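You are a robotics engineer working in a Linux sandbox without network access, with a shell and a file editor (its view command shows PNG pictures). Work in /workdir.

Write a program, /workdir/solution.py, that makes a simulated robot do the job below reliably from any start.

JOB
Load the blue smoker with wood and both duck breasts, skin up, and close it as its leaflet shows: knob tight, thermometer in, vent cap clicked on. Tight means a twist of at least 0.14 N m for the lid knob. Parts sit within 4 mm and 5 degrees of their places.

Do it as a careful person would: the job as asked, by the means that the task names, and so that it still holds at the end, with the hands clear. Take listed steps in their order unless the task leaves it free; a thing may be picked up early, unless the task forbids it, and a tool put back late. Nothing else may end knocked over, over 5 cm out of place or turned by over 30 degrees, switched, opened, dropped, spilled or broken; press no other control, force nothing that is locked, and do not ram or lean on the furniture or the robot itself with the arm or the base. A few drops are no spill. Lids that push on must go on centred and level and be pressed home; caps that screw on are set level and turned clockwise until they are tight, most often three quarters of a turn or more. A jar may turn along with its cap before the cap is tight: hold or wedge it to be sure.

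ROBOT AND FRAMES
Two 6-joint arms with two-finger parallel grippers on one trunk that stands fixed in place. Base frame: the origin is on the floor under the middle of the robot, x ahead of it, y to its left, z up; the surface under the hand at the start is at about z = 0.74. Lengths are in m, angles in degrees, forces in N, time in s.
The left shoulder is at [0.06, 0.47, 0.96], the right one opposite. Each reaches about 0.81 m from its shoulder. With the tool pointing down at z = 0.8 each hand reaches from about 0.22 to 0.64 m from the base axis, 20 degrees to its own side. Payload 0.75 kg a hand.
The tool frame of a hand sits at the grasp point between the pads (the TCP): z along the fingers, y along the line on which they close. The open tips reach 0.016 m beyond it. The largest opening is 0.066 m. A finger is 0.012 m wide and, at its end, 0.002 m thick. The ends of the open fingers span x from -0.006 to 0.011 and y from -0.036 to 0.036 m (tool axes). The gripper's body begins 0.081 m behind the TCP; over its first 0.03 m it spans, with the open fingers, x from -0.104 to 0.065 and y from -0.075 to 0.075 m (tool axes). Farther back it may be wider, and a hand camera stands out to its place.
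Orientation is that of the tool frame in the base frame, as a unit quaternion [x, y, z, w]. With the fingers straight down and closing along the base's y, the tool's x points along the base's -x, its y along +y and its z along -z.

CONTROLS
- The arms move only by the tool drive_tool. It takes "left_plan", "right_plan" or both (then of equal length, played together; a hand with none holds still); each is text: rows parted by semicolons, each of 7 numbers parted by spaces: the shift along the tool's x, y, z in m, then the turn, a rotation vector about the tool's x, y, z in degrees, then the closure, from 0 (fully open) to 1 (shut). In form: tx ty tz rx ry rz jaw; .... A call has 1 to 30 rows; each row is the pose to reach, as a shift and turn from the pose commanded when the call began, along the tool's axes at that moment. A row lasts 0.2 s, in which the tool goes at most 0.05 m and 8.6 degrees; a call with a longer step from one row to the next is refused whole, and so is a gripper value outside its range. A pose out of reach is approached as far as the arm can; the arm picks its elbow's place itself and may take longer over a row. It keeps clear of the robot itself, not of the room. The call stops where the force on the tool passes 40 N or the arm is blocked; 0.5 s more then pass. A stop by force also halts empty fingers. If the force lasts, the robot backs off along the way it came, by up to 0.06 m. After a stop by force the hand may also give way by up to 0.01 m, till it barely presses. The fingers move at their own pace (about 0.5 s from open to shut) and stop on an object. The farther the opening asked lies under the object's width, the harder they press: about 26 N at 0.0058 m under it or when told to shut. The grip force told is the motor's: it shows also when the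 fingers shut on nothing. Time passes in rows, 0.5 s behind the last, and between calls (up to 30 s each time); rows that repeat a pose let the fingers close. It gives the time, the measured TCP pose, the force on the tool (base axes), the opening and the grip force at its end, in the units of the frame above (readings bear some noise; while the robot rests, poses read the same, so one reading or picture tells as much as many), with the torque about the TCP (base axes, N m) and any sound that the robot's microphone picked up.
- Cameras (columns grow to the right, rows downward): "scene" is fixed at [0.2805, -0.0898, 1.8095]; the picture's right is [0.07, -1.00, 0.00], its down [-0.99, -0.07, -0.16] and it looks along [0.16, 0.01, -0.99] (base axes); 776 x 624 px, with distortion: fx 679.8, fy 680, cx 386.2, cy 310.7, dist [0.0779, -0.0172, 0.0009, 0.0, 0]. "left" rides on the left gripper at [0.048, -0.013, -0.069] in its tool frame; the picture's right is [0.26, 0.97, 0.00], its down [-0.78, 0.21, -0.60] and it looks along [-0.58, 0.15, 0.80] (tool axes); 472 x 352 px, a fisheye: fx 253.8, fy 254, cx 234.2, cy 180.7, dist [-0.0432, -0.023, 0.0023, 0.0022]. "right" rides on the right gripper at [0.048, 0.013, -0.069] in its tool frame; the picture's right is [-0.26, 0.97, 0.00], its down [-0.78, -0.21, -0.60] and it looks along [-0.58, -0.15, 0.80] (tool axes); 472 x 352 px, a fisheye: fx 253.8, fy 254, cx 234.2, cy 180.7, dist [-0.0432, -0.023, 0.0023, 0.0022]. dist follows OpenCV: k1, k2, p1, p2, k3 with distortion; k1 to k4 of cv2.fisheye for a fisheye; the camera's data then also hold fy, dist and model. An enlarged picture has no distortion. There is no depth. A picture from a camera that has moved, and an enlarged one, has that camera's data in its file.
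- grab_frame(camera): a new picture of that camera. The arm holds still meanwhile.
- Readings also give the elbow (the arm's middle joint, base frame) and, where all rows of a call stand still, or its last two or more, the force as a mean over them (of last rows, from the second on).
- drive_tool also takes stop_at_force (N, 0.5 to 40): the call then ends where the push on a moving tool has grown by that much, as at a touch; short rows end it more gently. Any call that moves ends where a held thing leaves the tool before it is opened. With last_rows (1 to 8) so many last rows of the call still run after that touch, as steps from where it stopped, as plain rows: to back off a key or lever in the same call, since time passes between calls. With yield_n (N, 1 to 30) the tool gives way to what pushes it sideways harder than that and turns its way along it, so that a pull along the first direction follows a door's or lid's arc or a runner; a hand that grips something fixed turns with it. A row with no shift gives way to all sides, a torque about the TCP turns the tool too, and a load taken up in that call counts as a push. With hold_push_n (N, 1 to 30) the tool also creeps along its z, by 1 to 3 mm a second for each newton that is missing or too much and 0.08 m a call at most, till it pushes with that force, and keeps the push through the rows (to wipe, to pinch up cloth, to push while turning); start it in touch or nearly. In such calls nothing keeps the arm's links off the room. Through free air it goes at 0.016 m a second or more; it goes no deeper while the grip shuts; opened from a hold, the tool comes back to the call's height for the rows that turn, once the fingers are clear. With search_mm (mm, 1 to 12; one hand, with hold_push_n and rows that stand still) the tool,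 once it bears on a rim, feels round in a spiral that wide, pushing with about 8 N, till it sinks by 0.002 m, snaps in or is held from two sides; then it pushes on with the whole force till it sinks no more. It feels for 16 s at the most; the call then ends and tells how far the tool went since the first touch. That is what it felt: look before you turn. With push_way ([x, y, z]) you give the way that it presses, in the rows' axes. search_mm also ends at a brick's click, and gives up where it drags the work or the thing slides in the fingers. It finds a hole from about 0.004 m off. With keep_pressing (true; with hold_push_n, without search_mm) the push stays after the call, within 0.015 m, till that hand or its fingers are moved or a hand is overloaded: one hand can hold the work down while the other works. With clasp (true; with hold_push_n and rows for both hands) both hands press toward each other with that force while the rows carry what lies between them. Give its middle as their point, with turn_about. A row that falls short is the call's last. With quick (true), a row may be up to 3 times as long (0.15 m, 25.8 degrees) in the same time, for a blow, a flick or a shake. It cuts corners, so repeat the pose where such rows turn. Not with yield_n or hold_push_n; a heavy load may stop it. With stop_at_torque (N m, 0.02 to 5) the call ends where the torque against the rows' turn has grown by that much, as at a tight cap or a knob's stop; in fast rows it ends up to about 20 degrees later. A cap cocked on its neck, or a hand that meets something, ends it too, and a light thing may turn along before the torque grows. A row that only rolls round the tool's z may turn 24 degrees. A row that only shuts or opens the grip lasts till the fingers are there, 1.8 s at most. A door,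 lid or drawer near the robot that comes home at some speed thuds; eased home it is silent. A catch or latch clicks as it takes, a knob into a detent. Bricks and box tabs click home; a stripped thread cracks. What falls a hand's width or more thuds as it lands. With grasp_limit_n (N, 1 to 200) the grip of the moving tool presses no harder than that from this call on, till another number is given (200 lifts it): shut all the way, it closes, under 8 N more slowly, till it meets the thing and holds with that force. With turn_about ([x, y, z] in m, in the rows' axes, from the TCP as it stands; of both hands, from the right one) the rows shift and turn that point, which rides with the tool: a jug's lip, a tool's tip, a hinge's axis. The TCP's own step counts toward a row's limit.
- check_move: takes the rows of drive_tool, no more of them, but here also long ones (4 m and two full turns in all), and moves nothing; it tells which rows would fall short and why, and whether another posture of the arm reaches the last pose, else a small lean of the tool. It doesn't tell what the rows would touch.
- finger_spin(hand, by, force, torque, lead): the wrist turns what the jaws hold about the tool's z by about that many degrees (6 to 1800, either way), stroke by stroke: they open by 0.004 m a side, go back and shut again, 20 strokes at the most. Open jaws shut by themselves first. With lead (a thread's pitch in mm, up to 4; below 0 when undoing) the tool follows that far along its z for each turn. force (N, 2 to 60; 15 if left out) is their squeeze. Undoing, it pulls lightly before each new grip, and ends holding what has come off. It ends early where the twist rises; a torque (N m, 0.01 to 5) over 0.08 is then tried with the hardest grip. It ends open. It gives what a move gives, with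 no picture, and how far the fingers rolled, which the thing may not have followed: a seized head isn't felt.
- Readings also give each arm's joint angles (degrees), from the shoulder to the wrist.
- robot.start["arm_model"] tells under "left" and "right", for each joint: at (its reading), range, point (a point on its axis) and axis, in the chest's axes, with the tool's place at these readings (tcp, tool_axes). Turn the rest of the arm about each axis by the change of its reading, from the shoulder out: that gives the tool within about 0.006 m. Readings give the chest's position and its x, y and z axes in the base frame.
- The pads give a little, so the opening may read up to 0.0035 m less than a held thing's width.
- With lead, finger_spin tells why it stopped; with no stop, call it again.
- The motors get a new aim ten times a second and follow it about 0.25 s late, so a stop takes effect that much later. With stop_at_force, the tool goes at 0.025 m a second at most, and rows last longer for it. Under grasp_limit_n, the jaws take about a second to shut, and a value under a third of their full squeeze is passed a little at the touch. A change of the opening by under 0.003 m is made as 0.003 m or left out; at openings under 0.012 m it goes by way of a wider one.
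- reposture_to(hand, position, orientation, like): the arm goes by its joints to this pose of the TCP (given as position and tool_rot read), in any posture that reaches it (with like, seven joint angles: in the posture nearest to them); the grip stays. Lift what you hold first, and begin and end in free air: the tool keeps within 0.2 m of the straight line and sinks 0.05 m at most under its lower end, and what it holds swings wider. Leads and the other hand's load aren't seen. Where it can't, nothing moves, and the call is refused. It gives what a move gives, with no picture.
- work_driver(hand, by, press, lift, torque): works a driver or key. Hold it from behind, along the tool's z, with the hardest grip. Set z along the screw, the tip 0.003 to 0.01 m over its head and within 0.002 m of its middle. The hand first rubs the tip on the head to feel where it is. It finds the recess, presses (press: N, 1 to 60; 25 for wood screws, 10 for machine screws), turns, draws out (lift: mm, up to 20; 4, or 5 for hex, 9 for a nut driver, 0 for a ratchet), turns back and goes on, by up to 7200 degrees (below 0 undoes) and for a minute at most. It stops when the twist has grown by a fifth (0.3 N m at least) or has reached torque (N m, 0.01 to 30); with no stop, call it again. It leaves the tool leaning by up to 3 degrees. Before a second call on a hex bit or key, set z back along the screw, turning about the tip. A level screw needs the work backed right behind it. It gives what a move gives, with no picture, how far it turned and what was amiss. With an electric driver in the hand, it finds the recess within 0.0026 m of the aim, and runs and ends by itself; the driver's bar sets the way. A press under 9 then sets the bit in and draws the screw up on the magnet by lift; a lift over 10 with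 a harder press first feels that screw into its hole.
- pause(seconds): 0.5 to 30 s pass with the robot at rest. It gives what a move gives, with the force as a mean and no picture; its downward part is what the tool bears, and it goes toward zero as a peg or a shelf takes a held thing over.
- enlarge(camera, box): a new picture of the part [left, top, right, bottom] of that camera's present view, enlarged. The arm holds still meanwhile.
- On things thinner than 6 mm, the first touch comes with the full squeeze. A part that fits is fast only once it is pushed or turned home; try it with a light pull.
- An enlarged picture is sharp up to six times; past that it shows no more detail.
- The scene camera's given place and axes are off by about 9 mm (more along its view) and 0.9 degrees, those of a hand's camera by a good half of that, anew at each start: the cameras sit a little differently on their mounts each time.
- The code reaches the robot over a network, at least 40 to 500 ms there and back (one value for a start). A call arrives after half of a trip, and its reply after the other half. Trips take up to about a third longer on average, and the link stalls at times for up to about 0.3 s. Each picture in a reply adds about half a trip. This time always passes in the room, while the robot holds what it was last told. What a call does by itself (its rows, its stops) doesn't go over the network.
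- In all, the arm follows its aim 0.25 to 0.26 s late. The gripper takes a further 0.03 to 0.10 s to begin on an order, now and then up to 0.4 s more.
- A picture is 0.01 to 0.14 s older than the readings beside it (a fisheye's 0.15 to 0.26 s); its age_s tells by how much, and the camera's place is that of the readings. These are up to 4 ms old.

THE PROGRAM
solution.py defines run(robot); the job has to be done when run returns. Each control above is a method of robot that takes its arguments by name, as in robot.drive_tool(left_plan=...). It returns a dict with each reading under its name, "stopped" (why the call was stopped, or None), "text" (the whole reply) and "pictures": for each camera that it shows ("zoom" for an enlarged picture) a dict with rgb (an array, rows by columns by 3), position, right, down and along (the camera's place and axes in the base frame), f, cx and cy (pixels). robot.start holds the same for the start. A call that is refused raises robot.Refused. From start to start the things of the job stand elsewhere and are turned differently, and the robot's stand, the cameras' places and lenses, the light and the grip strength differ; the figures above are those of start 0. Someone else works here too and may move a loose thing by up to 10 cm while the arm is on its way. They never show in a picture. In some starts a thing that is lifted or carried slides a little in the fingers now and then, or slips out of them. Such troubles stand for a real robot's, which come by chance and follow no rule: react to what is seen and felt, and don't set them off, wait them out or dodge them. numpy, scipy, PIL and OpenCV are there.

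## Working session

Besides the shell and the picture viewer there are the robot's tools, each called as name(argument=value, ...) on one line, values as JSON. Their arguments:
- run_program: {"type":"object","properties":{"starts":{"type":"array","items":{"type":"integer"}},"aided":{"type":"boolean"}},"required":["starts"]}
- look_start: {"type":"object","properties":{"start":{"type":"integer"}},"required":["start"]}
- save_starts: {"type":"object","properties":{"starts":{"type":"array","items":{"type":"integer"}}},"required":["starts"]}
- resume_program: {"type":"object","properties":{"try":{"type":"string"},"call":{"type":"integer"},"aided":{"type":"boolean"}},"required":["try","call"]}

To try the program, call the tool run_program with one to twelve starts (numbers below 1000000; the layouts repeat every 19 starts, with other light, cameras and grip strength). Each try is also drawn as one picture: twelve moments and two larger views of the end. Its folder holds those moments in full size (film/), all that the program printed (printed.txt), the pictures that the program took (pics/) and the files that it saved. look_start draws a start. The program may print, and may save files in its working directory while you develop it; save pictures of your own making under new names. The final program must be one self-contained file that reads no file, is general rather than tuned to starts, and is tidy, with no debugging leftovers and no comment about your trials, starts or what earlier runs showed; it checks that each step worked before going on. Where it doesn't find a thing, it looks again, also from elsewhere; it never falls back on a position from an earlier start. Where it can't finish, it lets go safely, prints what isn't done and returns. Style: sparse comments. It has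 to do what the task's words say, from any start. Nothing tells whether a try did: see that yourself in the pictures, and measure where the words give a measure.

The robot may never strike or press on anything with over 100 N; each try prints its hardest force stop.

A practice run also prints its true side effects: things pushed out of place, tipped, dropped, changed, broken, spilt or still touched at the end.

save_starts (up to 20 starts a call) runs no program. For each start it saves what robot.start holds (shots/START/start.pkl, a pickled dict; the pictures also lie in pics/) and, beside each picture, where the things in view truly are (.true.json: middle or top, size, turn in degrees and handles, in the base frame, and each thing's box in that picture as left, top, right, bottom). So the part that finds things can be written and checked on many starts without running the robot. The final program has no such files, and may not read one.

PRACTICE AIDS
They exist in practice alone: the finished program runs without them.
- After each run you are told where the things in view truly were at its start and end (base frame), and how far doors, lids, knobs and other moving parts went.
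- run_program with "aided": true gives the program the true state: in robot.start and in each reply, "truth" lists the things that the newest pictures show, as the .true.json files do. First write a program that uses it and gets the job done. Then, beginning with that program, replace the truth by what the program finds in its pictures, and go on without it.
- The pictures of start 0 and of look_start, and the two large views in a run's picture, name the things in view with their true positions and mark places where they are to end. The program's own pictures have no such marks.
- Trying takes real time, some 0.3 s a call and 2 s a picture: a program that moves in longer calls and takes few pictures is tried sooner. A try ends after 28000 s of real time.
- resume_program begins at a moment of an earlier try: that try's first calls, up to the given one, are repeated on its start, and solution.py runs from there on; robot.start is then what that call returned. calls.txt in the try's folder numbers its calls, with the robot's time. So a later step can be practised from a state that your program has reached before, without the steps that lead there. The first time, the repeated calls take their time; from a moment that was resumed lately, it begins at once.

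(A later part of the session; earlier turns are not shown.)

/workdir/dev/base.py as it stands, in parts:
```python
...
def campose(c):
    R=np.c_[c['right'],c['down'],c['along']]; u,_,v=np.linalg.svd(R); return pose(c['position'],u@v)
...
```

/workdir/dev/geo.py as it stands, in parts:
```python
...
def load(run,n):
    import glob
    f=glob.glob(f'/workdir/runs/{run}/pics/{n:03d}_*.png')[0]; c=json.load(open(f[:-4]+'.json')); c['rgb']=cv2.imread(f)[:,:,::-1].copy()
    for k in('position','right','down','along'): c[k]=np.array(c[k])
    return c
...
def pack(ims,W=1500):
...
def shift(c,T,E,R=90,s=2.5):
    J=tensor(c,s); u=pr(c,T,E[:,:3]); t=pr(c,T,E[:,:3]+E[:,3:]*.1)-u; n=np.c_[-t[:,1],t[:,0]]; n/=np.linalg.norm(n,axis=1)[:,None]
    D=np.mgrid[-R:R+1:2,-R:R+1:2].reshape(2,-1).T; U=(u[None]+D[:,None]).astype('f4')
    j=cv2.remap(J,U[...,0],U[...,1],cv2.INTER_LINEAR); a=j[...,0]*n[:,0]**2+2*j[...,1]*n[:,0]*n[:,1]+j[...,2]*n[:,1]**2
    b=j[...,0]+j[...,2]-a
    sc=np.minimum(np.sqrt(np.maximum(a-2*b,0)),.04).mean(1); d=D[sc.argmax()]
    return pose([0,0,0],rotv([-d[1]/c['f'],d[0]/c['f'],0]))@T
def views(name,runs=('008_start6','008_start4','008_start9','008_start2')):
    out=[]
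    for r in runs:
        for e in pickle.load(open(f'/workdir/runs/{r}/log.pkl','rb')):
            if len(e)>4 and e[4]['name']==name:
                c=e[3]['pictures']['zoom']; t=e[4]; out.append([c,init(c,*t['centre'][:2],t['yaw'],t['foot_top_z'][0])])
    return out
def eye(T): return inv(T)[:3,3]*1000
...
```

View /workdir/dev/v.png

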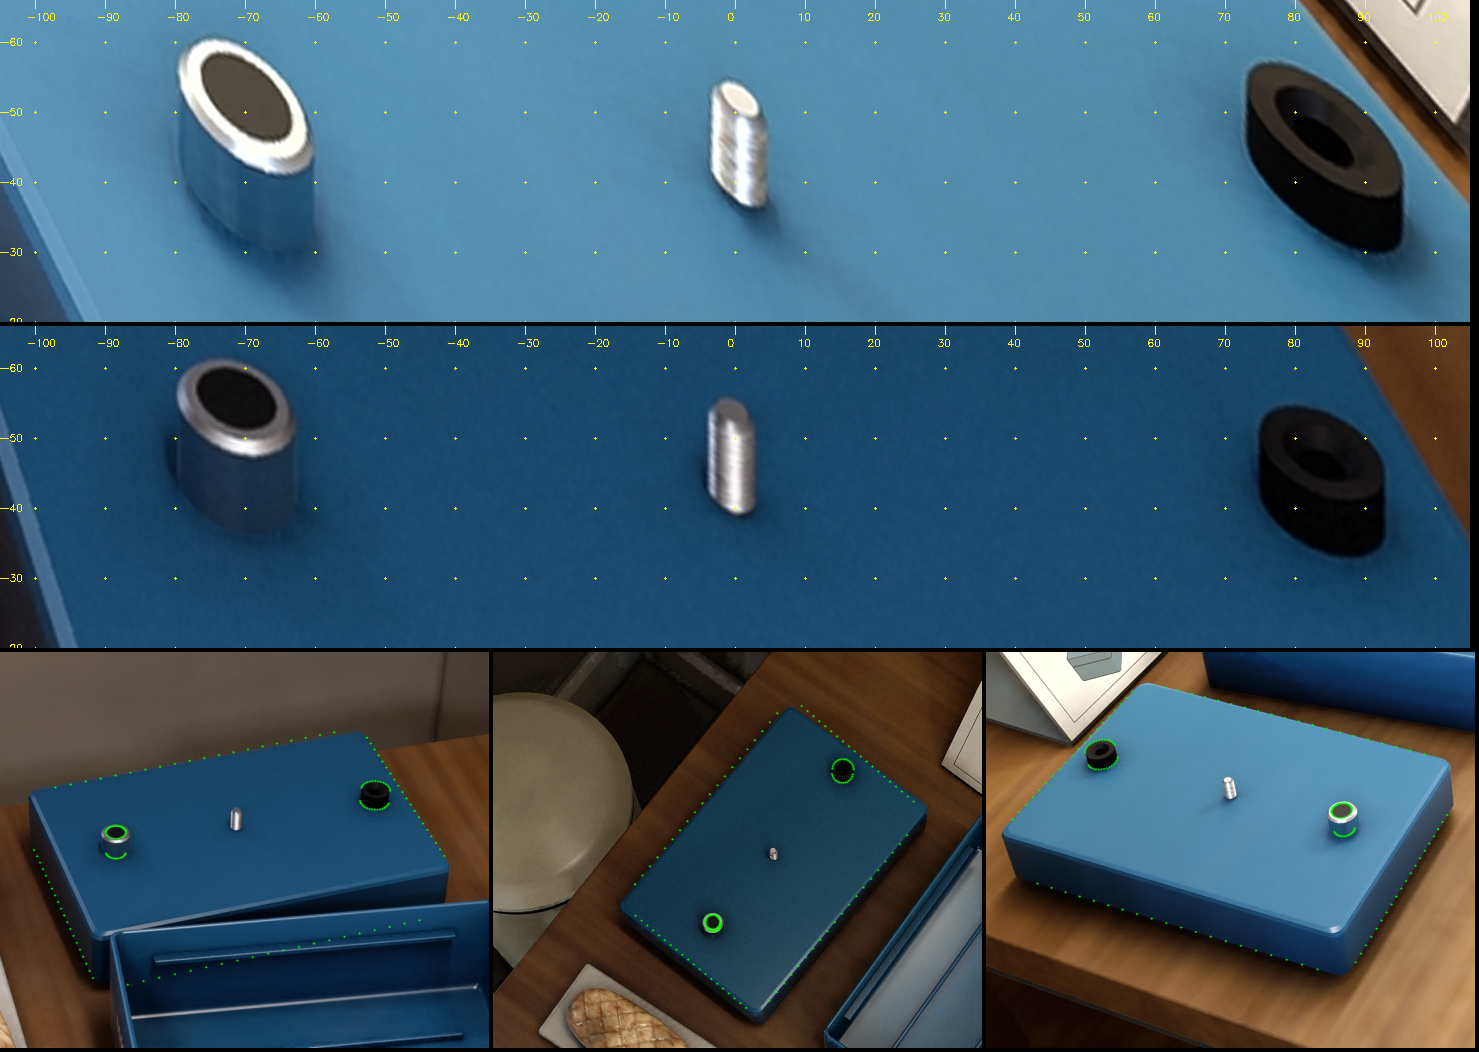

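```bash
cd /workdir/dev
cat > vis0.py <<'EOF'
import numpy as np, cv2
from scipy.spatial.transform import Rotation
inv=np.linalg.inv
EX,EY,EZ=np.eye(3)
def turn(v): return cv2.Rodrigues(np.radians(np.asarray(v,float)))[0]
def turn_of(R): return np.degrees(Rotation.from_matrix(R[:3,:3]).as_rotvec())
def pose(p=(0,0,0),R=np.eye(3)):
    T=np.eye(4); T[:3,:3]=R; T[:3,3]=p; return T
def apply(T,P): return np.asarray(P,float)@T[:3,:3].T+T[:3,3]
def nudge(T,d): return pose(T[:3,3]+d[:3],turn(d[3:])@T[:3,:3])
def between(A,B): return np.r_[B[:3,3]-A[:3,3],turn_of(B[:3,:3]@A[:3,:3].T)]
def unit(v): return v/(np.linalg.norm(v,axis=-1,keepdims=True)+1e-12)
class Shot:
    def __init__(s,c):
        s.c=c; u,_,v=np.linalg.svd(np.c_[c['right'],c['down'],c['along']]); s.T=pose(np.array(c['position'])*1000,u@v)
        rgb=c['rgb'].astype('f4'); s.size=np.array(rgb.shape[1::-1]); s.rgb=rgb
        soft=cv2.GaussianBlur(rgb,(0,0),.7); R,G,B=np.moveaxis(soft,2,0); S=R+G+B+30
        s.feat=np.dstack([np.log(S)*.5,(B-R)/S*1.5,(2*G-R-B)/S]).astype('f4')
        s.free=np.full(rgb.shape[:2],1,'u1'); s.free[:3]=s.free[-3:]=0; s.free[:,:3]=s.free[:,-3:]=0
        if c.get('model')=='fisheye':
            y,x=np.mgrid[:s.size[1],:s.size[0]]; s.free[np.hypot(x-c['cx'],y-c['cy'])>232]=0
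    def pixel(s,P):
        c=s.c; x,y,z=np.moveaxis(np.asarray(P,float),-1,0)
        if c.get('model')=='fisheye':
            r=np.hypot(x,y)+1e-9; t=np.arctan2(r,z); k=c['dist']; q=np.minimum(t*t,2)
            g=t*(1+q*(k[0]+q*(k[1]+q*(k[2]+q*k[3]))))/r; a,b=x*g,y*g
        else:
            z=np.maximum(z,1); a,b=x/z,y/z
            if 'dist' in c:
                k=c['dist']; q=np.minimum(a*a+b*b,2); g=1+q*(k[0]+q*(k[1]+q*k[4]))
                a,b=a*g+2*k[2]*a*b+k[3]*(q+2*a*a),b*g+k[2]*(q+2*b*b)+2*k[3]*a*b
        return np.stack([c['f']*a+c['cx'],c.get('fy',c['f'])*b+c['cy']],-1)
    def project(s,P): return s.pixel(apply(inv(s.T),P))
def sample(im,u,mode=cv2.INTER_LINEAR):
    u=u.astype('f4'); return cv2.remap(im,u[...,0],u[...,1],mode,borderMode=cv2.BORDER_CONSTANT)
# edge rows: point(3) tangent(3) inward(3) cue(3) weight
ANY,BLUE,DARK,LIGHT=(0,0,0),(0,1,0),(-1,0,0),(1,0,0)
def path(P,inward,cue=ANY,w=1.):
    P=np.asarray(P,float); n=len(P)
    return np.c_[P,unit(np.gradient(P,axis=0)),np.broadcast_to(inward,(n,3)),np.tile(cue,(n,1)),np.full(n,w)]
def line(a,b,inward,cue=ANY,w=1.,gap=4):
    a,b=np.array(a,float),np.array(b,float); return path(np.linspace(a,b,max(4,int(np.linalg.norm(b-a)/gap))),inward,cue,w)
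def arc(c,r,a0=0,a1=360,cue=ANY,w=1.,n=24,lift=0):
    t=np.radians(np.linspace(a0,a1,n)); d=np.c_[np.cos(t),np.sin(t),0*t]; return path(c+r*d,-d+lift*EZ,cue,w)
def fit(shot,model,T,S,rounds=3,rng=np.random.default_rng(1),dbg=None):
    """S: 6x6 prior covariance of the pose (mm, deg, base axes about its origin)."""
    T0=T; L=np.linalg.cholesky(S+1e-8*np.eye(6)); Li=inv(L); C=np.eye(6)*1.5; z=np.zeros(6)
    for rnd in range(rounds+2):
        T=nudge(T0,L@z)
        E=model(apply(inv(T),shot.T[:3,3])); P=apply(T,E[:,:3]); u=shot.project(P)
        t=unit(shot.project(P+.1*E[:,3:6]@T[:3,:3].T)-u); n=np.c_[-t[:,1],t[:,0]]
        n*=np.sign(((shot.project(P+.1*E[:,6:9]@T[:3,:3].T)-u)*n).sum(1))[:,None]
        ok=sample(shot.free,u[None],cv2.INTER_NEAREST)[0]>0
        if ok.sum()<8: return T0,np.zeros((6,6)),0
        E,u,n=E[ok],u[ok],n[ok]
        J=np.stack([((shot.project(apply(nudge(T,d*.01),E[:,:3]))-u)*n).sum(1)*100 for d in np.eye(6)],1); A=J@L
        sd=np.sqrt(np.mean(((A@C)*A).sum(1))) if rnd<rounds else 0
        h=max(.5,sd/8); K=28 if rnd<rounds else 10; off=np.arange(-K-2,K+3)*h
        U=u[:,None]+n[:,None]*off[:,None]
        v=sample(cv2.GaussianBlur(shot.feat,(0,0),h) if h>.8 else shot.feat,U)
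        g=v[:,4:]-v[:,:-4]; m=sample(shot.free,U,cv2.INTER_NEAREST); m=m[:,4:]*m[:,:-4]
        mag=np.linalg.norm(g,axis=2); cue=E[:,None,9:12]; has=np.abs(cue).sum(2)>0
        resp=np.where(has,np.maximum((g*cue).sum(2),0)+.15*mag,mag)*m
        if rnd<rounds:
            sc=np.where(m>0,resp/(resp+.15),.15)*E[:,12:]; sc=cv2.GaussianBlur(sc.astype('f4'),(7,1),1.2,sigmaY=.01)
            pop=rng.standard_normal((3000,6))@np.linalg.cholesky(C).T; idx=np.arange(len(u))
            for it in range(5):
                k=np.clip(np.rint(pop@A.T/h).astype(int)+K,0,2*K)
                val=sc[idx,k].sum(1)/E[:,12].sum()-.004*((pop+z)**2).sum(1)
                top=pop[np.argsort(-val)[:60]]; best=top[0]
                pop=np.r_[top,top[rng.integers(0,60,900)]+rng.standard_normal((900,6))@np.linalg.cholesky(np.cov(top.T)*.3+C*1e-5).T]
            z=z+best; C=inv(inv(C)+A.T@A/len(A)*6/(max(h*2,1.2))**2)
        else:
            pk=resp*np.exp(-.5*(off[2:-2]/2.5)**2); k=np.clip(pk.argmax(1),1,2*K-1); i=np.arange(len(u))
            for _ in range(2): k=np.clip(k+(resp[i,k+1]>resp[i,k])-1*(resp[i,k-1]>resp[i,k]),1,2*K-1)
            a,b,c=resp[i,k-1],resp[i,k],resp[i,k+1]; d=(k-K+np.clip(.5*(c-a)/(2*b-a-c+1e-6),-1,1))*h
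            w0=b*b/(b*b+.04**2)*E[:,12]; dz=np.zeros(6)
            for _ in range(8):
                r=d-A@dz; w=w0/(1+(r/.7)**2)**2*.5
                dz=np.linalg.solve(A.T@(A*w[:,None])+np.eye(6),A.T@(w*d)-z)
            z=z+dz
    if dbg is not None: dbg.append((u+n*(A@dz)[:,None],w/E[:,12]*2))
    return nudge(T0,L@z),J.T@(J*w[:,None]),float((w0*(abs(r)<1.2)).sum()/E[:,12].sum())
def show(shot,dbg,k=1,gamma=.7):
    im=cv2.resize((255*(shot.rgb[:,:,::-1]/255)**gamma).astype('u1'),None,fx=k,fy=k,interpolation=cv2.INTER_CUBIC if k>1 else cv2.INTER_AREA)
    for u,w in dbg:
        for x,a in zip(u,w): cv2.circle(im,(int((x[0]+.5)*k*8-4),int((x[1]+.5)*k*8-4)),8,(0,255,0) if a>.3 else (0,0,255),-1,cv2.LINE_AA,3)
    return im
def sides(a,b,cut):
    for d,l,w in ((EX,a,b),(-EX,a,b),(EY,b,a),(-EY,b,a)): yield d,l,np.cross(EZ,d)*(w-cut)
def lid(e):
    E=[]
    for d,l,t in sides(68,103,6):
        if e@d>l: E+=[line(d*l+6*EZ-t,d*l+6*EZ+t,EZ-d,BLUE)]
        else:
            c=d*(l-2)+40*EZ if (e-d*l-38*EZ)@(d+EZ)<0 else d*l+38*EZ
            E+=[line(c-t,c+t,-EZ-d,BLUE)]
    a=np.degrees(np.arctan2(e[1]-84,e[0]))
    E+=[arc([0,84,40],9,a-85,a+85,DARK,n=10,lift=1),arc([0,84,48],9,a+95,a+265,DARK,n=10,lift=-1),arc([0,-70,52],5.5,cue=DARK,n=16)]
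    return np.vstack(E)
def pan(e):
    E=[]
    for d,l,t in sides(68,103,6):
        c=d*l+(0.5 if e@d>l else 61.5)*EZ
        E+=[line(c-t,c+t,(EZ if e@d>l else -EZ)-d,BLUE)]
    return np.vstack(E)
EOF
cat > a2.py <<'EOF'
from vis0 import *
import pickle
from geo import pack
np.set_printoptions(precision=1,suppress=True,linewidth=170)
log=pickle.load(open('/workdir/runs/007_start3/log.pkl','rb'))
TL=pose([591,262,740],turn([0,0,-96])); TP=pose([587,66,740],turn([0,0,-88]))
out=[];ims=[];last=None
for i,(k,h,c,r) in enumerate(log):
    if k=='go': last=r
    if k=='snap' and 'left' in r['pictures']:
        s=Shot(r['pictures']['left']); 
        if i>115: continue
        dark=(cv2.GaussianBlur(s.rgb,(0,0),1).max(2)<45).astype('u1'); dark=cv2.morphologyEx(dark,cv2.MORPH_OPEN,np.ones((3,3)))
        nl,lab=cv2.connectedComponents(dark); fm=np.isin(lab,[l for l in set(lab[340,:])|set(lab[170:260,40])|set(lab[200:300,400]) if l])
        s.free[cv2.dilate(fm.astype('u1'),np.ones((7,7)))>0]=0
        def both(e):
            D=inv(TL)@TP; Ep=pan(apply(inv(D),e)); Ep[:,:3]=apply(D,Ep[:,:3]); Ep[:,3:6]=Ep[:,3:6]@D[:3,:3].T; Ep[:,6:9]=Ep[:,6:9]@D[:3,:3].T; Ep[:,12]*=.2
            return np.vstack([lid(e),Ep]) if i>95 else lid(e)
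        dbg=[]; T,I,q=fit(s,both,TL,np.diag([9,9,9,3,3,2.])**2,rounds=4,dbg=dbg)
        Tc=TL@inv(T)@s.T
        Tt=pose(np.array(last['left_position'])*1000,Rotation.from_quat(last['left_tool_rot']).as_matrix())
        d=between(Tt,TL@inv(T)@Tt)
        print(i,'%.2f'%q,Tt[:3,3],'err',d,np.array(last['left_joint angles'])[[0,1,3,4,5,6]])
        out.append((i,Tc,I,last,s.T))
        if i in(11,97,99,103,105,107): ims.append(show(s,dbg))
pack(ims); pickle.dump(out,open('cal0.pkl','wb'))
EOF
python3 a2.py
```

```text
11 0.80 [552.8 250.5 852.5] err [ 4.3  4.   1.3  4.1 -0.5 -5.5] [24.  45.1 59.9  0.  76.4 24.1]
14 0.80 [558.7 249.9 852.3] err [ 4.9  3.5  0.7  4.2 -0.5 -5.4] [23.8 46.1 57.9  0.  77.  23.9]
18 0.81 [566.  250.1 851.8] err [ 4.6  3.2  0.7  4.3 -0.6 -5.3] [23.5 47.9 54.6  0.  78.5 23.6]
21 0.80 [564.1 251.2 848.1] err [ 4.9  3.1  1.2  4.3 -0.6 -5.3] [23.5 48.  55.2 -0.1 78.3 23.6]
25 0.79 [555.5 252.2 834.7] err [ 4.9  4.8  1.3  3.3 -0.6 -5.5] [23.8 48.  58.  -0.1 76.9 23.7]
28 0.79 [551.2 253.6 833.1] err [ 4.9  5.1  1.   3.2 -0.6 -5.6] [23.8 47.2 59.7 -0.1 76.2 23.7]
32 0.79 [543.9 253.5 833.2] err [ 5.   5.7  1.3  2.9 -0.6 -5.7] [24.1 45.7 62.6 -0.1 74.8 24.1]
35 0.79 [547.  251.8 838.6] err [ 4.8  5.1  1.3  3.2 -0.5 -5.6] [24.2 45.6 61.6 -0.1 75.3 24.1]
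39 0.80 [555.1 250.4 850.4] err [ 5.   3.6  0.8  4.  -0.5 -5.5] [24.  45.6 59.3 -0.1 76.4 24. ]
42 0.80 [556.8 253.4 850.2] err [ 5.   3.2  1.   4.2 -0.6 -5.4] [23.6 45.7 59.2 -0.1 76.3 23.7]
46 0.81 [557.1 259.6 847.5] err [ 4.9  4.   1.3  3.8 -0.6 -5.5] [23.  45.7 59.8 -0.1 76.2 23.1]
49 0.81 [556.4 257.9 847.2] err [ 5.   3.9  1.   3.9 -0.5 -5.5] [23.2 45.7 59.9 -0.1 76.1 23.1]
53 0.80 [557.1 253.4 851.1] err [ 5.2  3.9  0.6  4.1 -0.5 -5.4] [23.6 45.7 59.1 -0.1 76.4 23.5]
56 0.82 [557.3 248.4 852.5] err [ 5.   3.9  0.8  4.2 -0.5 -5.4] [24.1 46.  58.2 -0.1 76.9 24. ]
60 0.81 [557.  243.1 852.2] err [ 5.2  3.9  1.   4.2 -0.5 -5.3] [24.6 46.5 57.3 -0.1 77.2 24.5]
63 0.80 [557.4 243.3 852.3] err [ 5.2  3.5  1.   4.1 -0.6 -5.3] [24.5 46.5 57.2 -0.1 77.3 24.5]
67 0.79 [556.6 250.1 846.6] err [ 5.   3.6  1.2  3.9 -0.6 -5.5] [23.9 46.6 58.2 -0.1 76.8 24. ]
70 0.81 [555.8 250.8 846.8] err [ 5.   3.7  1.1  3.9 -0.6 -5.4] [23.9 46.6 58.3 -0.1 77.1 23.9]
74 0.79 [554.8 251.6 848. ] err [ 5.   4.1  1.2  3.8 -0.5 -5.5] [23.9 46.5 58.1 -0.1 77.8 23.9]
77 0.80 [555.4 251.2 848.6] err [ 5.   3.9  0.9  4.  -0.6 -5.4] [23.9 46.5 58.  -0.1 77.7 23.9]
81 0.81 [557.1 250.8 847.3] err [ 5.1  4.   1.1  3.9 -0.6 -5.5] [23.9 46.5 58.3 -0.1 76.8 23.9]
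84 0.78 [556.7 250.8 844.6] err [ 4.9  4.   1.1  3.8 -0.6 -5.5] [23.9 46.5 58.8 -0.1 76.2 23.9]
88 0.79 [558.2 250.4 843.1] err [ 5.   3.8  1.1  3.9 -0.6 -5.5] [23.8 46.5 59.  -0.1 75.4 23.9]
91 0.79 [556.5 251.1 841.4] err [ 4.9  4.7  1.3  3.6 -0.6 -5.5] [23.8 46.5 59.3 -0.1 75.5 23.9]
95 0.78 [554.8 252.3 843. ] err [ 4.9  4.4  0.8  3.7 -0.6 -5.5] [23.8 46.5 59.  -0.1 76.4 23.9]
97 0.73 [495.7 156.2 868.4] err [ 6.9  5.1  3.2  2.6 -1.  -5.2] [35.9 45.5 56.1 -0.2 82.1 35.7]
99 0.80 [547.6 301.1 874.6] err [ 5.5  2.2 -3.1  2.2 -0.9 -4.8] [ 19.1  39.5  65.9   0.   77.4 -20.6]
101 0.79 [597.4 253.2 851.6] err [-0.2  4.8 -0.1  4.5 -0.7 -4.9] [22.  56.9 37.5  0.  86.6 61.7]
103 0.80 [597.5 222.9 872.8] err [-7.5  2.6 -2.4  5.  -1.1 -4.5] [24.7 65.2 17.  -0.1 98.6 94.1]
105 0.97 [596.1 221.5 870.2] err [ 2.   2.7  0.4  2.5 -1.1 -3.7] [ 24.8  65.8  16.2   0.   99.3 -15.4]
107 0.35 [577.7 123.9 828. ] err [  4.9 -17.1  -5.    4.6  -4.   -0.9] [ 29.9  47.8  63.9  17.1  45.3 -34.8]
109 0.78 [474.8 318.1 864.6] err [ 4.5 -1.8 -4.2  3.3 -2.2 -6.4] [ 20.   15.8 110.6   0.5  35.7  -1.3]
111 0.49 [414.5 290.6 803.4] err [ -7.4 -11.6 -11.   -0.7  -4.4  -1.9] [ 29.   16.2 132.1 -63.5   4.9  71.7]
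113 0.44 [410.8 291.2 801.2] err [ -6.1 -10.4 -11.3  -2.4  -4.5  -2.2] [ 29.3  16.2 132.2 -57.1   5.5  64.7]
115 0.13 [409.7 290.7 800.6] err [ 8.2  0.1 16.8 -2.   1.8  0.2] [ 29.3  16.2 132.2 -53.3   5.5  60.9]
```

View /workdir/dev/v.png

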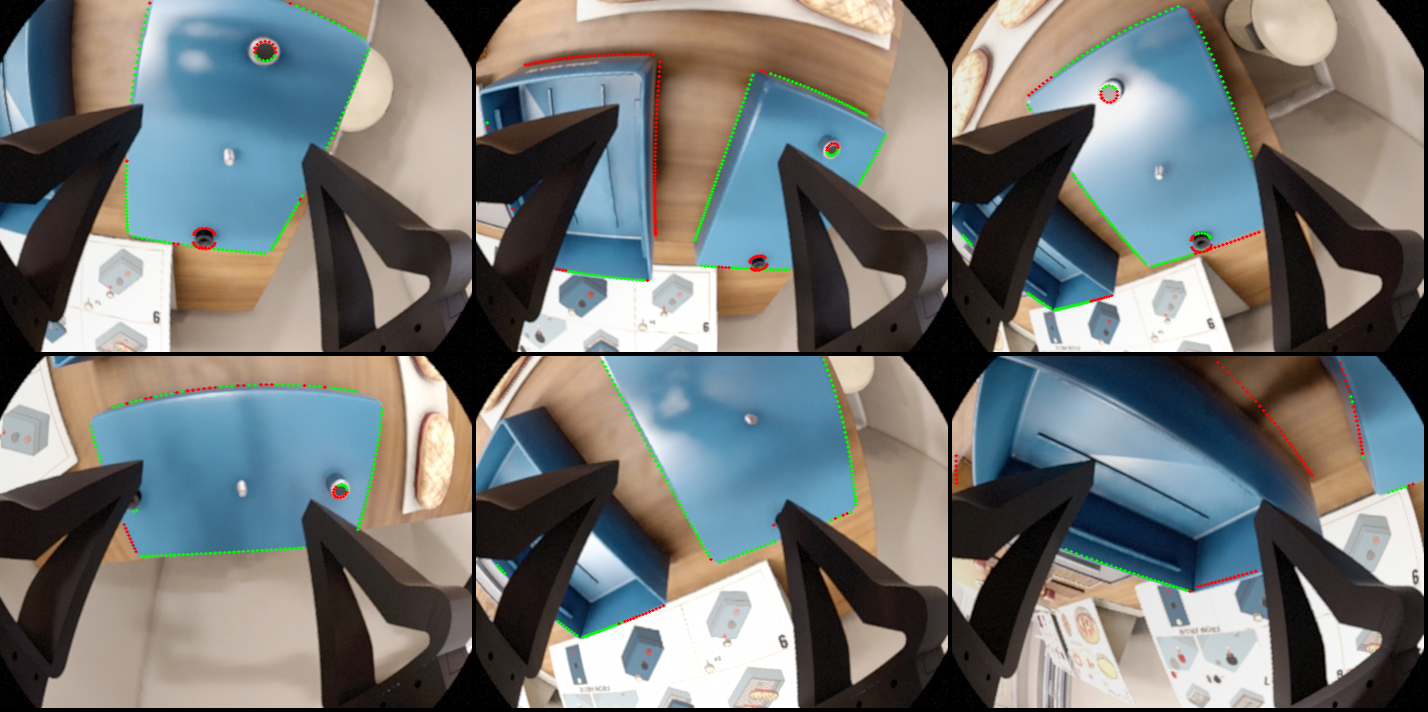

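```bash
cd /workdir/dev && cat > dims.py <<'EOF'
from vis0 import *
import pickle, geo
from geo import pack
from scipy.optimize import least_squares
np.set_printoptions(precision=2,suppress=True,linewidth=170)
EXTRA={'smoker lid':(('006_start15',10,597,255,-89),('007_start3',7,591,262,-96),('002_start0',6,596,158,-86)),
'smoker pan':(('006_start15',4,599,66,-82),('007_start3',8,587,66,-88),('002_start0',6,594,-33,-82)),
'drip guard':(('006_start15',6,615,-94,-89),('006_start3',6,583,-99,-91),('002_start0',7,597,-188,-90)),
'wire smoker grid':(('006_start15',7,607,-253,-90),('006_start3',7,599,-250,-88),('002_start0',7,600,-352,-81)),
'lid knob':(('006_start15',11,368,-162,-32),('006_start3',11,294,-327,0)),
'cured duck breast':(('006_start15',8,376,236,-83),('006_start15',9,398,94,-79),('006_start3',8,394,267,-85),('006_start3',9,412,125,-81)),}
def scene_views(name,z=740):
    V=[]
    for c,T in geo.views(name):
        s=Shot(c); T=geo.campose(c)@T; T[:3,3]*=1000; V.append([s,T])
    for run,n,x,y,yaw in EXTRA.get(name,()): V.append([Shot(geo.load(run,n)),pose([x,y,z],turn([0,0,yaw]))])
    return V
def coarse(s,model,T):
    E=model(apply(inv(T),s.T[:3,3])); R=inv(s.T)@T; R[:3,3]/=1000
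    R=geo.shift(s.c,R,E[:,:6]); R[:3,3]*=1000; return s.T@R
def near(s,E,T,w):
    P=apply(T,E[:,:3]); u=s.project(P); t=unit(s.project(P+.1*E[:,3:6]@T[:3,:3].T)-u); n=np.c_[-t[:,1],t[:,0]]
    n*=np.sign(((s.project(P+.1*E[:,6:9]@T[:3,:3].T)-u)*n).sum(1))[:,None]
    off=np.arange(-w-1,w+1.01,.25); U=u[:,None]+n[:,None]*off[:,None]; v=sample(s.feat,U); g=v[:,8:]-v[:,:-8]; mag=np.linalg.norm(g,axis=2); cue=E[:,None,9:12]
    resp=np.where(np.abs(cue).sum(2)>0,np.maximum((g*cue).sum(2),0)+.15*mag,mag); k=(resp*np.exp(-.5*(off[4:-4]/w)**2)).argmax(1); b=resp.max(1)
    ok=sample(s.free,U,cv2.INTER_NEAREST).min(1)>0
    return u+n*off[4:-4][k][:,None],n*(ok*b/(b+.04))[:,None]
def refine(V,model,d,free,ws=(6,4,3,2,2),pw=(.05,.05,.05,2,2,.05)):
    d=dict(d); T0=[v[1].copy() for v in V]
    for w in ws:
        eyes=[apply(inv(T),s.T[:3,3]) for s,T in V]; obs=[near(s,model(e,d),T,w) for (s,T),e in zip(V,eyes)]; N=6*len(V)
        def res(x):
            dd={**d,**dict(zip(free,x[N:]))}; out=[(x[N:]-[d[k] for k in free])*.05]
            for i,((s,T),e,(q,n)) in enumerate(zip(V,eyes,obs)):
                Tn=nudge(T,x[6*i:6*i+6]); out+=[((s.project(apply(Tn,model(e,dd)[:,:3]))-q)*n).sum(1),between(T0[i],Tn)*pw]
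            return np.concatenate(out)
        x=least_squares(res,np.r_[np.zeros(N),[d[k] for k in free]],loss='cauchy',f_scale=max(.5,w/4),max_nfev=8).x
        for i,v in enumerate(V): v[1]=nudge(v[1],x[6*i:6*i+6])
        d.update(zip(free,x[N:]))
    print({k:round(float(d[k]),2) for k in free}); return d
def draw(s,model,T,k=1,crop=True):
    E=model(apply(inv(T),s.T[:3,3])); u=s.project(apply(T,E[:,:3])); q,n=near(s,E,T,2)
    im=show(s,[(u,1.*(abs(((q-u)*n).sum(1))<1)*(abs(n).sum(1)>.3))],k)
    if crop:
        lo=np.maximum(0,u.min(0)-15)*k; hi=(u.max(0)+15)*k; im=im[int(lo[1]):int(hi[1]),int(lo[0]):int(hi[0])]
    return im
def ln(a,b,inw,cue=ANY,w=1,n=24): return path(np.linspace(np.array(a,float),np.array(b,float),n),inw,cue,w)
EOF
cat > g3.py <<'EOF'
from dims import *
def lidm(e,D):
    E=[]
    for d,l,t in sides(D['a'],103,8):
        l0=68 if d[0] else 103
        if e@d>l0: E+=[ln(d*l+D['z0']*EZ-t,d*l+D['z0']*EZ+t,EZ-d,BLUE)]
        else:
            c=d*(l-D['c'])+40*EZ if (e-d*l0-38*EZ)@(d+EZ)<0 else d*l+(40-D['c'])*EZ
            E+=[ln(c-t,c+t,-EZ-d,BLUE)]
    a=np.degrees(np.arctan2(e[1]-84,e[0])); b=np.degrees(np.arctan2(e[1]+70,e[0]))
    E+=[arc([0,D['gy'],40],D['gr'],a-85,a+85,DARK,n=16,lift=1),arc([0,D['gy'],D['gz']],D['gr'],a+95,a+265,DARK,n=16,lift=-1),arc([0,D['vy'],D['vz']],D['vi'],cue=DARK,n=24)]
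    return np.vstack(E)
D=dict(a=68,z0=6,c=2,gy=84,gr=8.5,gz=48,vy=-70,vz=52,vi=5.5)
V=scene_views('smoker lid'); m=lambda e:lidm(e,D)
for v in V:
    T=coarse(v[0],m,v[1]); v[1],I,q=fit(v[0],m,T,np.diag([4,4,10,.7,.7,1.])**2); print(q)
D=refine(V,lidm,D,list(D)); m=lambda e:lidm(e,D)
ims=[draw(s,m,T,.7) for s,T in V[:2]+V[4:5]]
def panm(e,D):
    E=[]
    for d,l,t in sides(D['a'],103,8):
        l0=68 if d[0] else 103
        c=d*(l-D['in'])+D['z0']*EZ if e@d>l0 else d*l+61.5*EZ
        E+=[ln(c-t,c+t,(EZ if e@d>l0 else -EZ)-d,BLUE)]
        c=d*(l-D['w'])+61.7*EZ
        if e@d>l0-10: E+=[ln(c-t,c+t,d-EZ,ANY)]
    return np.vstack(E)
D={'a':68,'z0':1,'in':0,'w':2.5}
V=scene_views('smoker pan'); m=lambda e:panm(e,D)
for v in V:
    T=coarse(v[0],m,v[1]); v[1],I,q=fit(v[0],m,T,np.diag([4,4,10,.7,.7,1.])**2); print(q)
D=refine(V,panm,D,list(D)); m=lambda e:panm(e,D)
ims+=[draw(s,m,T,.7) for s,T in V[:2]+V[4:5]]
pack(ims)
EOF
python3 g3.py
```

```text
0.7248246326896461
0.8378466401611664
0.8691536210003048
0.7730454889628131
0.8488632231706565
0.8783306652538609
0.7555160337404704
{'a': 67.79, 'z0': 6.86, 'c': 1.9, 'gy': 83.28, 'gr': 7.93, 'gz': 47.68, 'vy': -70.23, 'vz': 52.06, 'vi': 5.3}
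0.7513577300388735
0.8500419161069005
0.8283932400019116
0.7612999995875555
0.6933889749951375
0.7937613055126485
0.7122707405031559
{'a': 67.87, 'z0': 3.48, 'in': 1.35, 'w': 3.7}
```

View /workdir/dev/v.png

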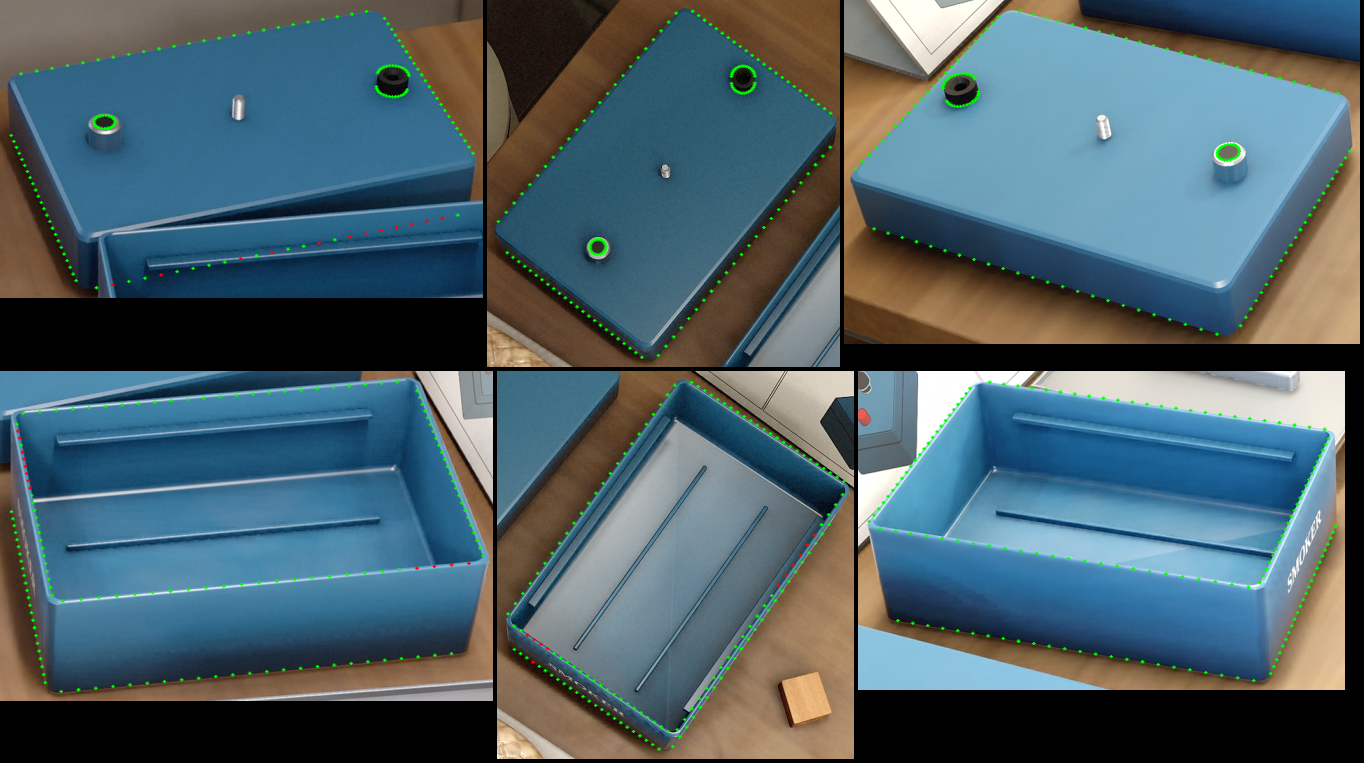

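```bash
cd /workdir/dev
cat > g4.py <<'EOF'
from dims import *
def rectify(s,T,*a,**k):
    R=inv(s.T)@T; R[:3,3]/=1000; c=dict(s.c); c['rgb']=(255*(s.rgb/255)**.75).astype('u1'); return geo.rectify(c,R,*a,**k)
def gm(e,D):
    E=[]
    for d,l,t in sides(56,94,4):
        if e@d<l: E+=[ln(d*l+D['zr']*EZ-t,d*l+D['zr']*EZ+t,-d-EZ,BLUE)]
        else: E+=[ln(d*l+D['zr']*EZ-t,d*l+D['zr']*EZ+t,-d+EZ,ANY)]
    for d,l,t in sides(D['bw'],D['bl'],2):
        z=D['zp'] if e@d>l+5 else 36.5
        E+=[ln(d*l+z*EZ-t,d*l+z*EZ+t,-d,ANY,n=24 if d[0] else 5)]
    return np.vstack(E)
D=dict(zr=28,zp=25,bw=5.5,bl=50)
V=scene_views('drip guard'); m=lambda e:gm(e,D)
for v in V:
    T=coarse(v[0],m,v[1]); v[1],I,q=fit(v[0],m,T,np.diag([4,4,10,.7,.7,1.])**2); print('%.2f'%q,end=' ')
D=refine(V,gm,D,list(D),ws=(10,6,4,3,2,2)); m=lambda e:gm(e,D)
ims=[draw(s,m,T,.8) for s,T in V[:2]]
ims+=[rectify(*V[0],[56,0,0],EY,EZ,(-100,100),(-8,48),3.6),rectify(*V[2],[0,-94,0],EX,EZ,(-64,64),(-8,48),3.6)]
def rm(e,D):
    E=[]
    for d,l,t in sides(D['a'],D['b'],8):
        c=d*l+D['z']*EZ; v=unit(np.cross(unit(t),e-c)); v*=np.sign(v@d)
        E+=[ln(c+v*D['r']-t,c+v*D['r']+t,-v,BLUE),ln(c-v*D['r']-t,c-v*D['r']+t,v,BLUE)]
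    for k in range(-7,8):
        c=np.array([0,D['o']+k*D['p'],D['zw']]); v=unit(np.cross(EX,e-c)); t=EX*55
        E+=[ln(c+v*D['rw']-t,c+v*D['rw']+t,-v,BLUE,.3,n=6),ln(c-v*D['rw']-t,c-v*D['rw']+t,v,BLUE,.3,n=6)]
    return np.vstack(E)
D=dict(a=62,b=97,z=2,r=1.6,o=0,p=12.1,zw=2,rw=.8)
V=scene_views('wire smoker grid'); m=lambda e:rm(e,D)
for v in V:
    T=coarse(v[0],m,v[1]); v[1],I,q=fit(v[0],m,T,np.diag([4,4,10,.7,.7,1.])**2); print('%.2f'%q,end=' ')
D=refine(V,rm,D,['a','r','o','p','zw','rw'],ws=(4,3,2,2)); m=lambda e:rm(e,D)
ims+=[draw(*V[0][:1],m,V[0][1],.8),rectify(*V[4],[0,0,0],EX,EZ,(-30,30),(-8,38),6),rectify(*V[2],[0,0,0],EX,EZ,(-30,30),(-8,38),6),rectify(*V[1],[0,0,30],EX,EY,(-30,30),(-18,18),6)]
pack(ims)
EOF
python3 g4.py
```

```text
0.88 0.91 0.87 0.86 0.59 0.78 0.86 {'zr': 30.12, 'zp': 27.03, 'bw': 5.82, 'bl': 49.67}
0.83 0.86 0.82 0.82 0.59 0.68 0.91 {'a': 61.86, 'r': 1.49, 'o': 0.46, 'p': 12.08, 'zw': 1.95, 'rw': 0.91}
```

View /workdir/dev/v.png

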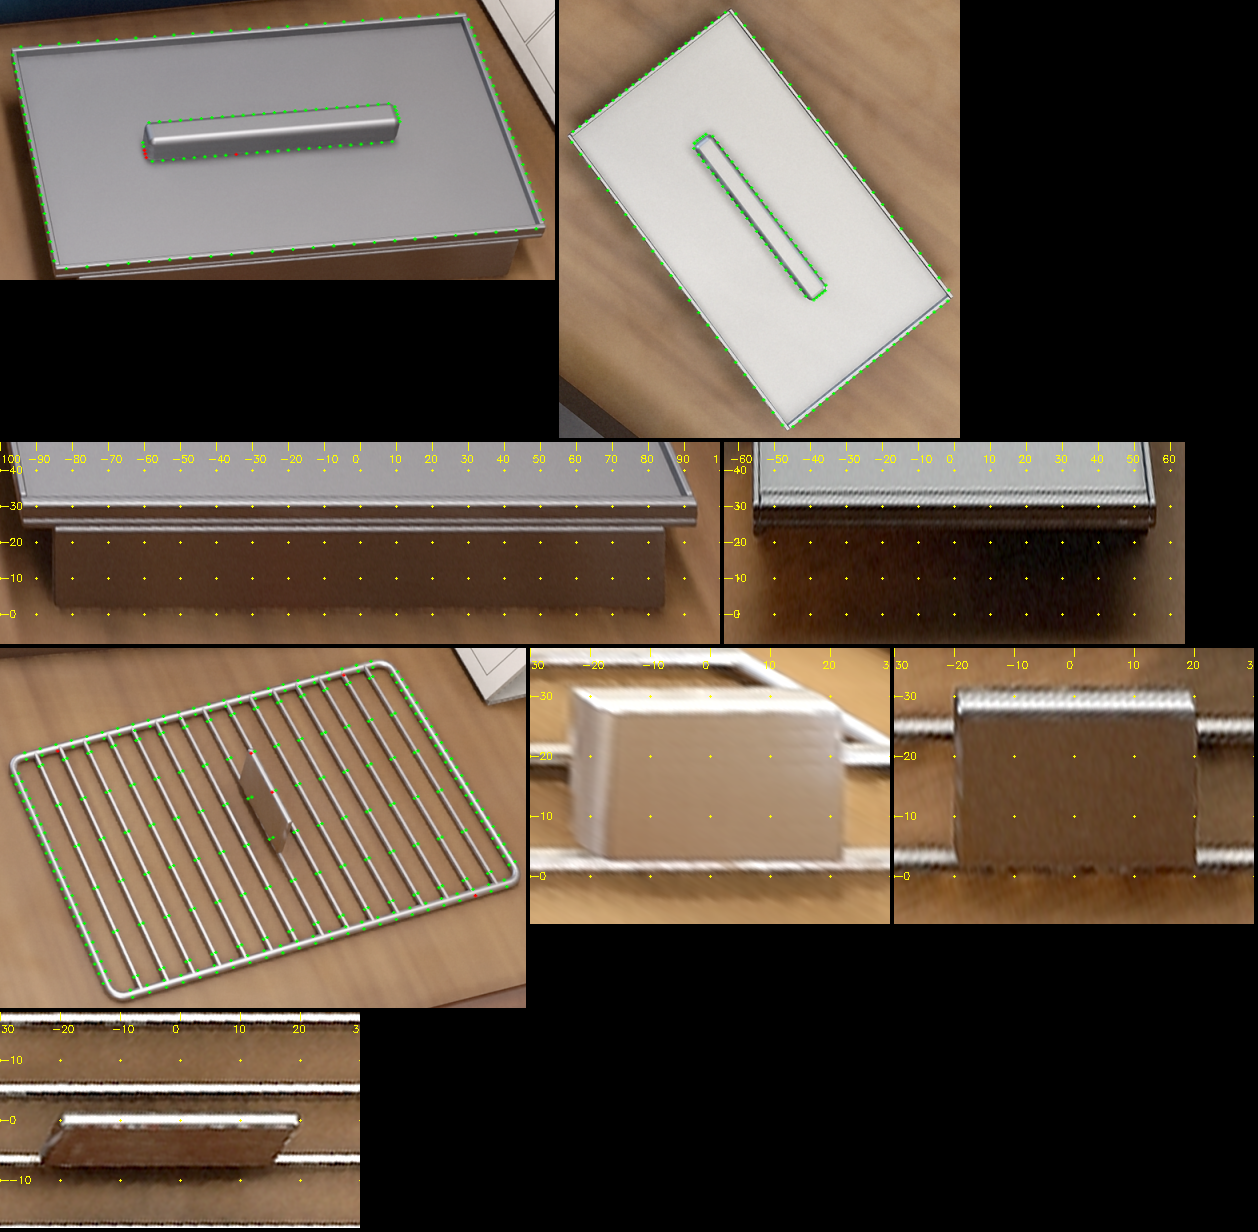

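```bash
cd /workdir/dev
cat > kin0.py <<'EOF'
from vis0 import *
UPPER,BEND,FORE,HAND=305.85,11.227,300.,199.7
DOWN=np.diag([-1.,1,-1])
def ry(a): c,s=np.cos(np.radians(a)),np.sin(np.radians(a)); return np.array([[c,0,s],[0,1,0],[-s,0,c]])
def rz(a): c,s=np.cos(np.radians(a)),np.sin(np.radians(a)); return np.array([[c,-s,0],[s,c,0],[0,0,1]])
def wrap(a,p=360): return (a+p/2)%p-p/2
def chain(side,q):
    A=rz(q[0]); B=A@ry(q[1]+q[2]); C=B@rz(q[3]); D=C@ry(q[4]); R=D@rz(q[5])
    s=np.array([60,470*side,960.]); e=s+UPPER*(A@ry(q[1]+BEND))[:,2]; w=e+FORE*B[:,2]; p=w+HAND*R[:,2]
    return pose(p,R),np.array([s,s,e,w,w,w]),np.array([EZ,A[:,1],A[:,1],B[:,2],C[:,1],R[:,2]])
def fk(side,q): return chain(side,q)[0]
def jac(side,q):
    T,P,A=chain(side,q); return np.r_[np.cross(A,T[:3,3]-P).T*np.pi/180,A.T]
def ik(side,T):
    w=T[:3,3]-HAND*T[:3,2]-[60,470*side,960]; d=np.linalg.norm(w); c=(d*d-UPPER**2-FORE**2)/(2*UPPER*FORE)
    if abs(c)>=1: return None
    k=np.arccos(c); az=np.degrees(np.arctan2(w[1],w[0]))
    up=np.degrees(np.arctan2(np.hypot(w[0],w[1]),w[2])-np.arctan2(FORE*np.sin(k),UPPER+FORE*np.cos(k))); f=up+np.degrees(k)
    M=(rz(az)@ry(f)).T@T[:3,:3]
    return np.array([az,up-BEND,f-up+BEND,*np.degrees([np.arctan2(M[1,2],M[0,2]),np.arccos(np.clip(M[2,2],-1,1)),np.arctan2(M[2,1],-M[2,0])])])
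def readT(r,h): return pose(np.array(r[h+'_position'])*1000,Rotation.from_quat(r[h+'_tool_rot']).as_matrix())
def readq(r,h):
    side=1 if h=='left' else -1
    q=np.array(r[h+'_joint angles'])[[0,1,3,4,5,6]]*[-side,1,1,-side,1,-side]
    J=jac(side,q); e=between(fk(side,q),readT(r,h))/[.04,.04,.04,.04,.04,.04]; J=J/.04
    return q+np.linalg.solve(J.T@J+np.eye(6)/.035**2,J.T@e)
def mm(T): T=T.copy(); T[:3,3]*=1000; return T
EOF
cat > a3.py <<'EOF'
from kin0 import *
import pickle
np.set_printoptions(precision=2,suppress=True,linewidth=170)
log=pickle.load(open('/workdir/runs/007_start3/log.pkl','rb'))
D=[];Tq=[];Er=[]
for i,(k,h,c,r) in enumerate(log[:101]):
    if k in('go','repost') and h=='left' and i>8:
        q=readq(r,h); qc=ik(1,mm(c)); J=jac(1,q); J[:3]*=180/np.pi/1000
        q0=np.array(r[h+'_joint angles'])[[0,1,3,4,5,6]]*[-1,1,1,-1,1,-1]; Er.append(between(fk(1,q0),readT(r,h)))
        D.append(q-qc); Tq.append(J.T@np.r_[r[h+'_contact_force'],r[h+'_torque']])
D,Tq=np.array(D),np.array(Tq); print('fk err',np.mean(Er,0),np.std(Er,0))
for j in range(6):
    p=np.polyfit(D[:,j],Tq[:,j],1); print(j,'Nm/deg',p,'res',np.std(Tq[:,j]-np.polyval(p,D[:,j])).round(2),'dq range',np.percentile(D[:,j],[0,10,90,100]))
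EOF
python3 a3.py
```

```text
fk err [ 0.09  0.1  -0.05 -0.   -0.03  0.07] [0.25 0.27 0.33 0.05 0.07 0.05]
0 Nm/deg [0.97 0.1 ] res 0.29 dq range [-0.28 -0.23  0.12  0.2 ]
1 Nm/deg [-0.75  1.43] res 2.13 dq range [-0.02  0.35  2.82  3.22]
2 Nm/deg [ 7.69 -1.83] res 2.23 dq range [-0.53 -0.35  0.93  1.53]
3 Nm/deg [ 0.25 -0.06] res 0.12 dq range [-0.02  0.02  0.12  0.23]
4 Nm/deg [-9.91  1.1 ] res 1.97 dq range [-0.51 -0.21  0.38  0.53]
5 Nm/deg [0.17 0.  ] res 0.02 dq range [-0.38 -0.33  0.16  0.47]
```

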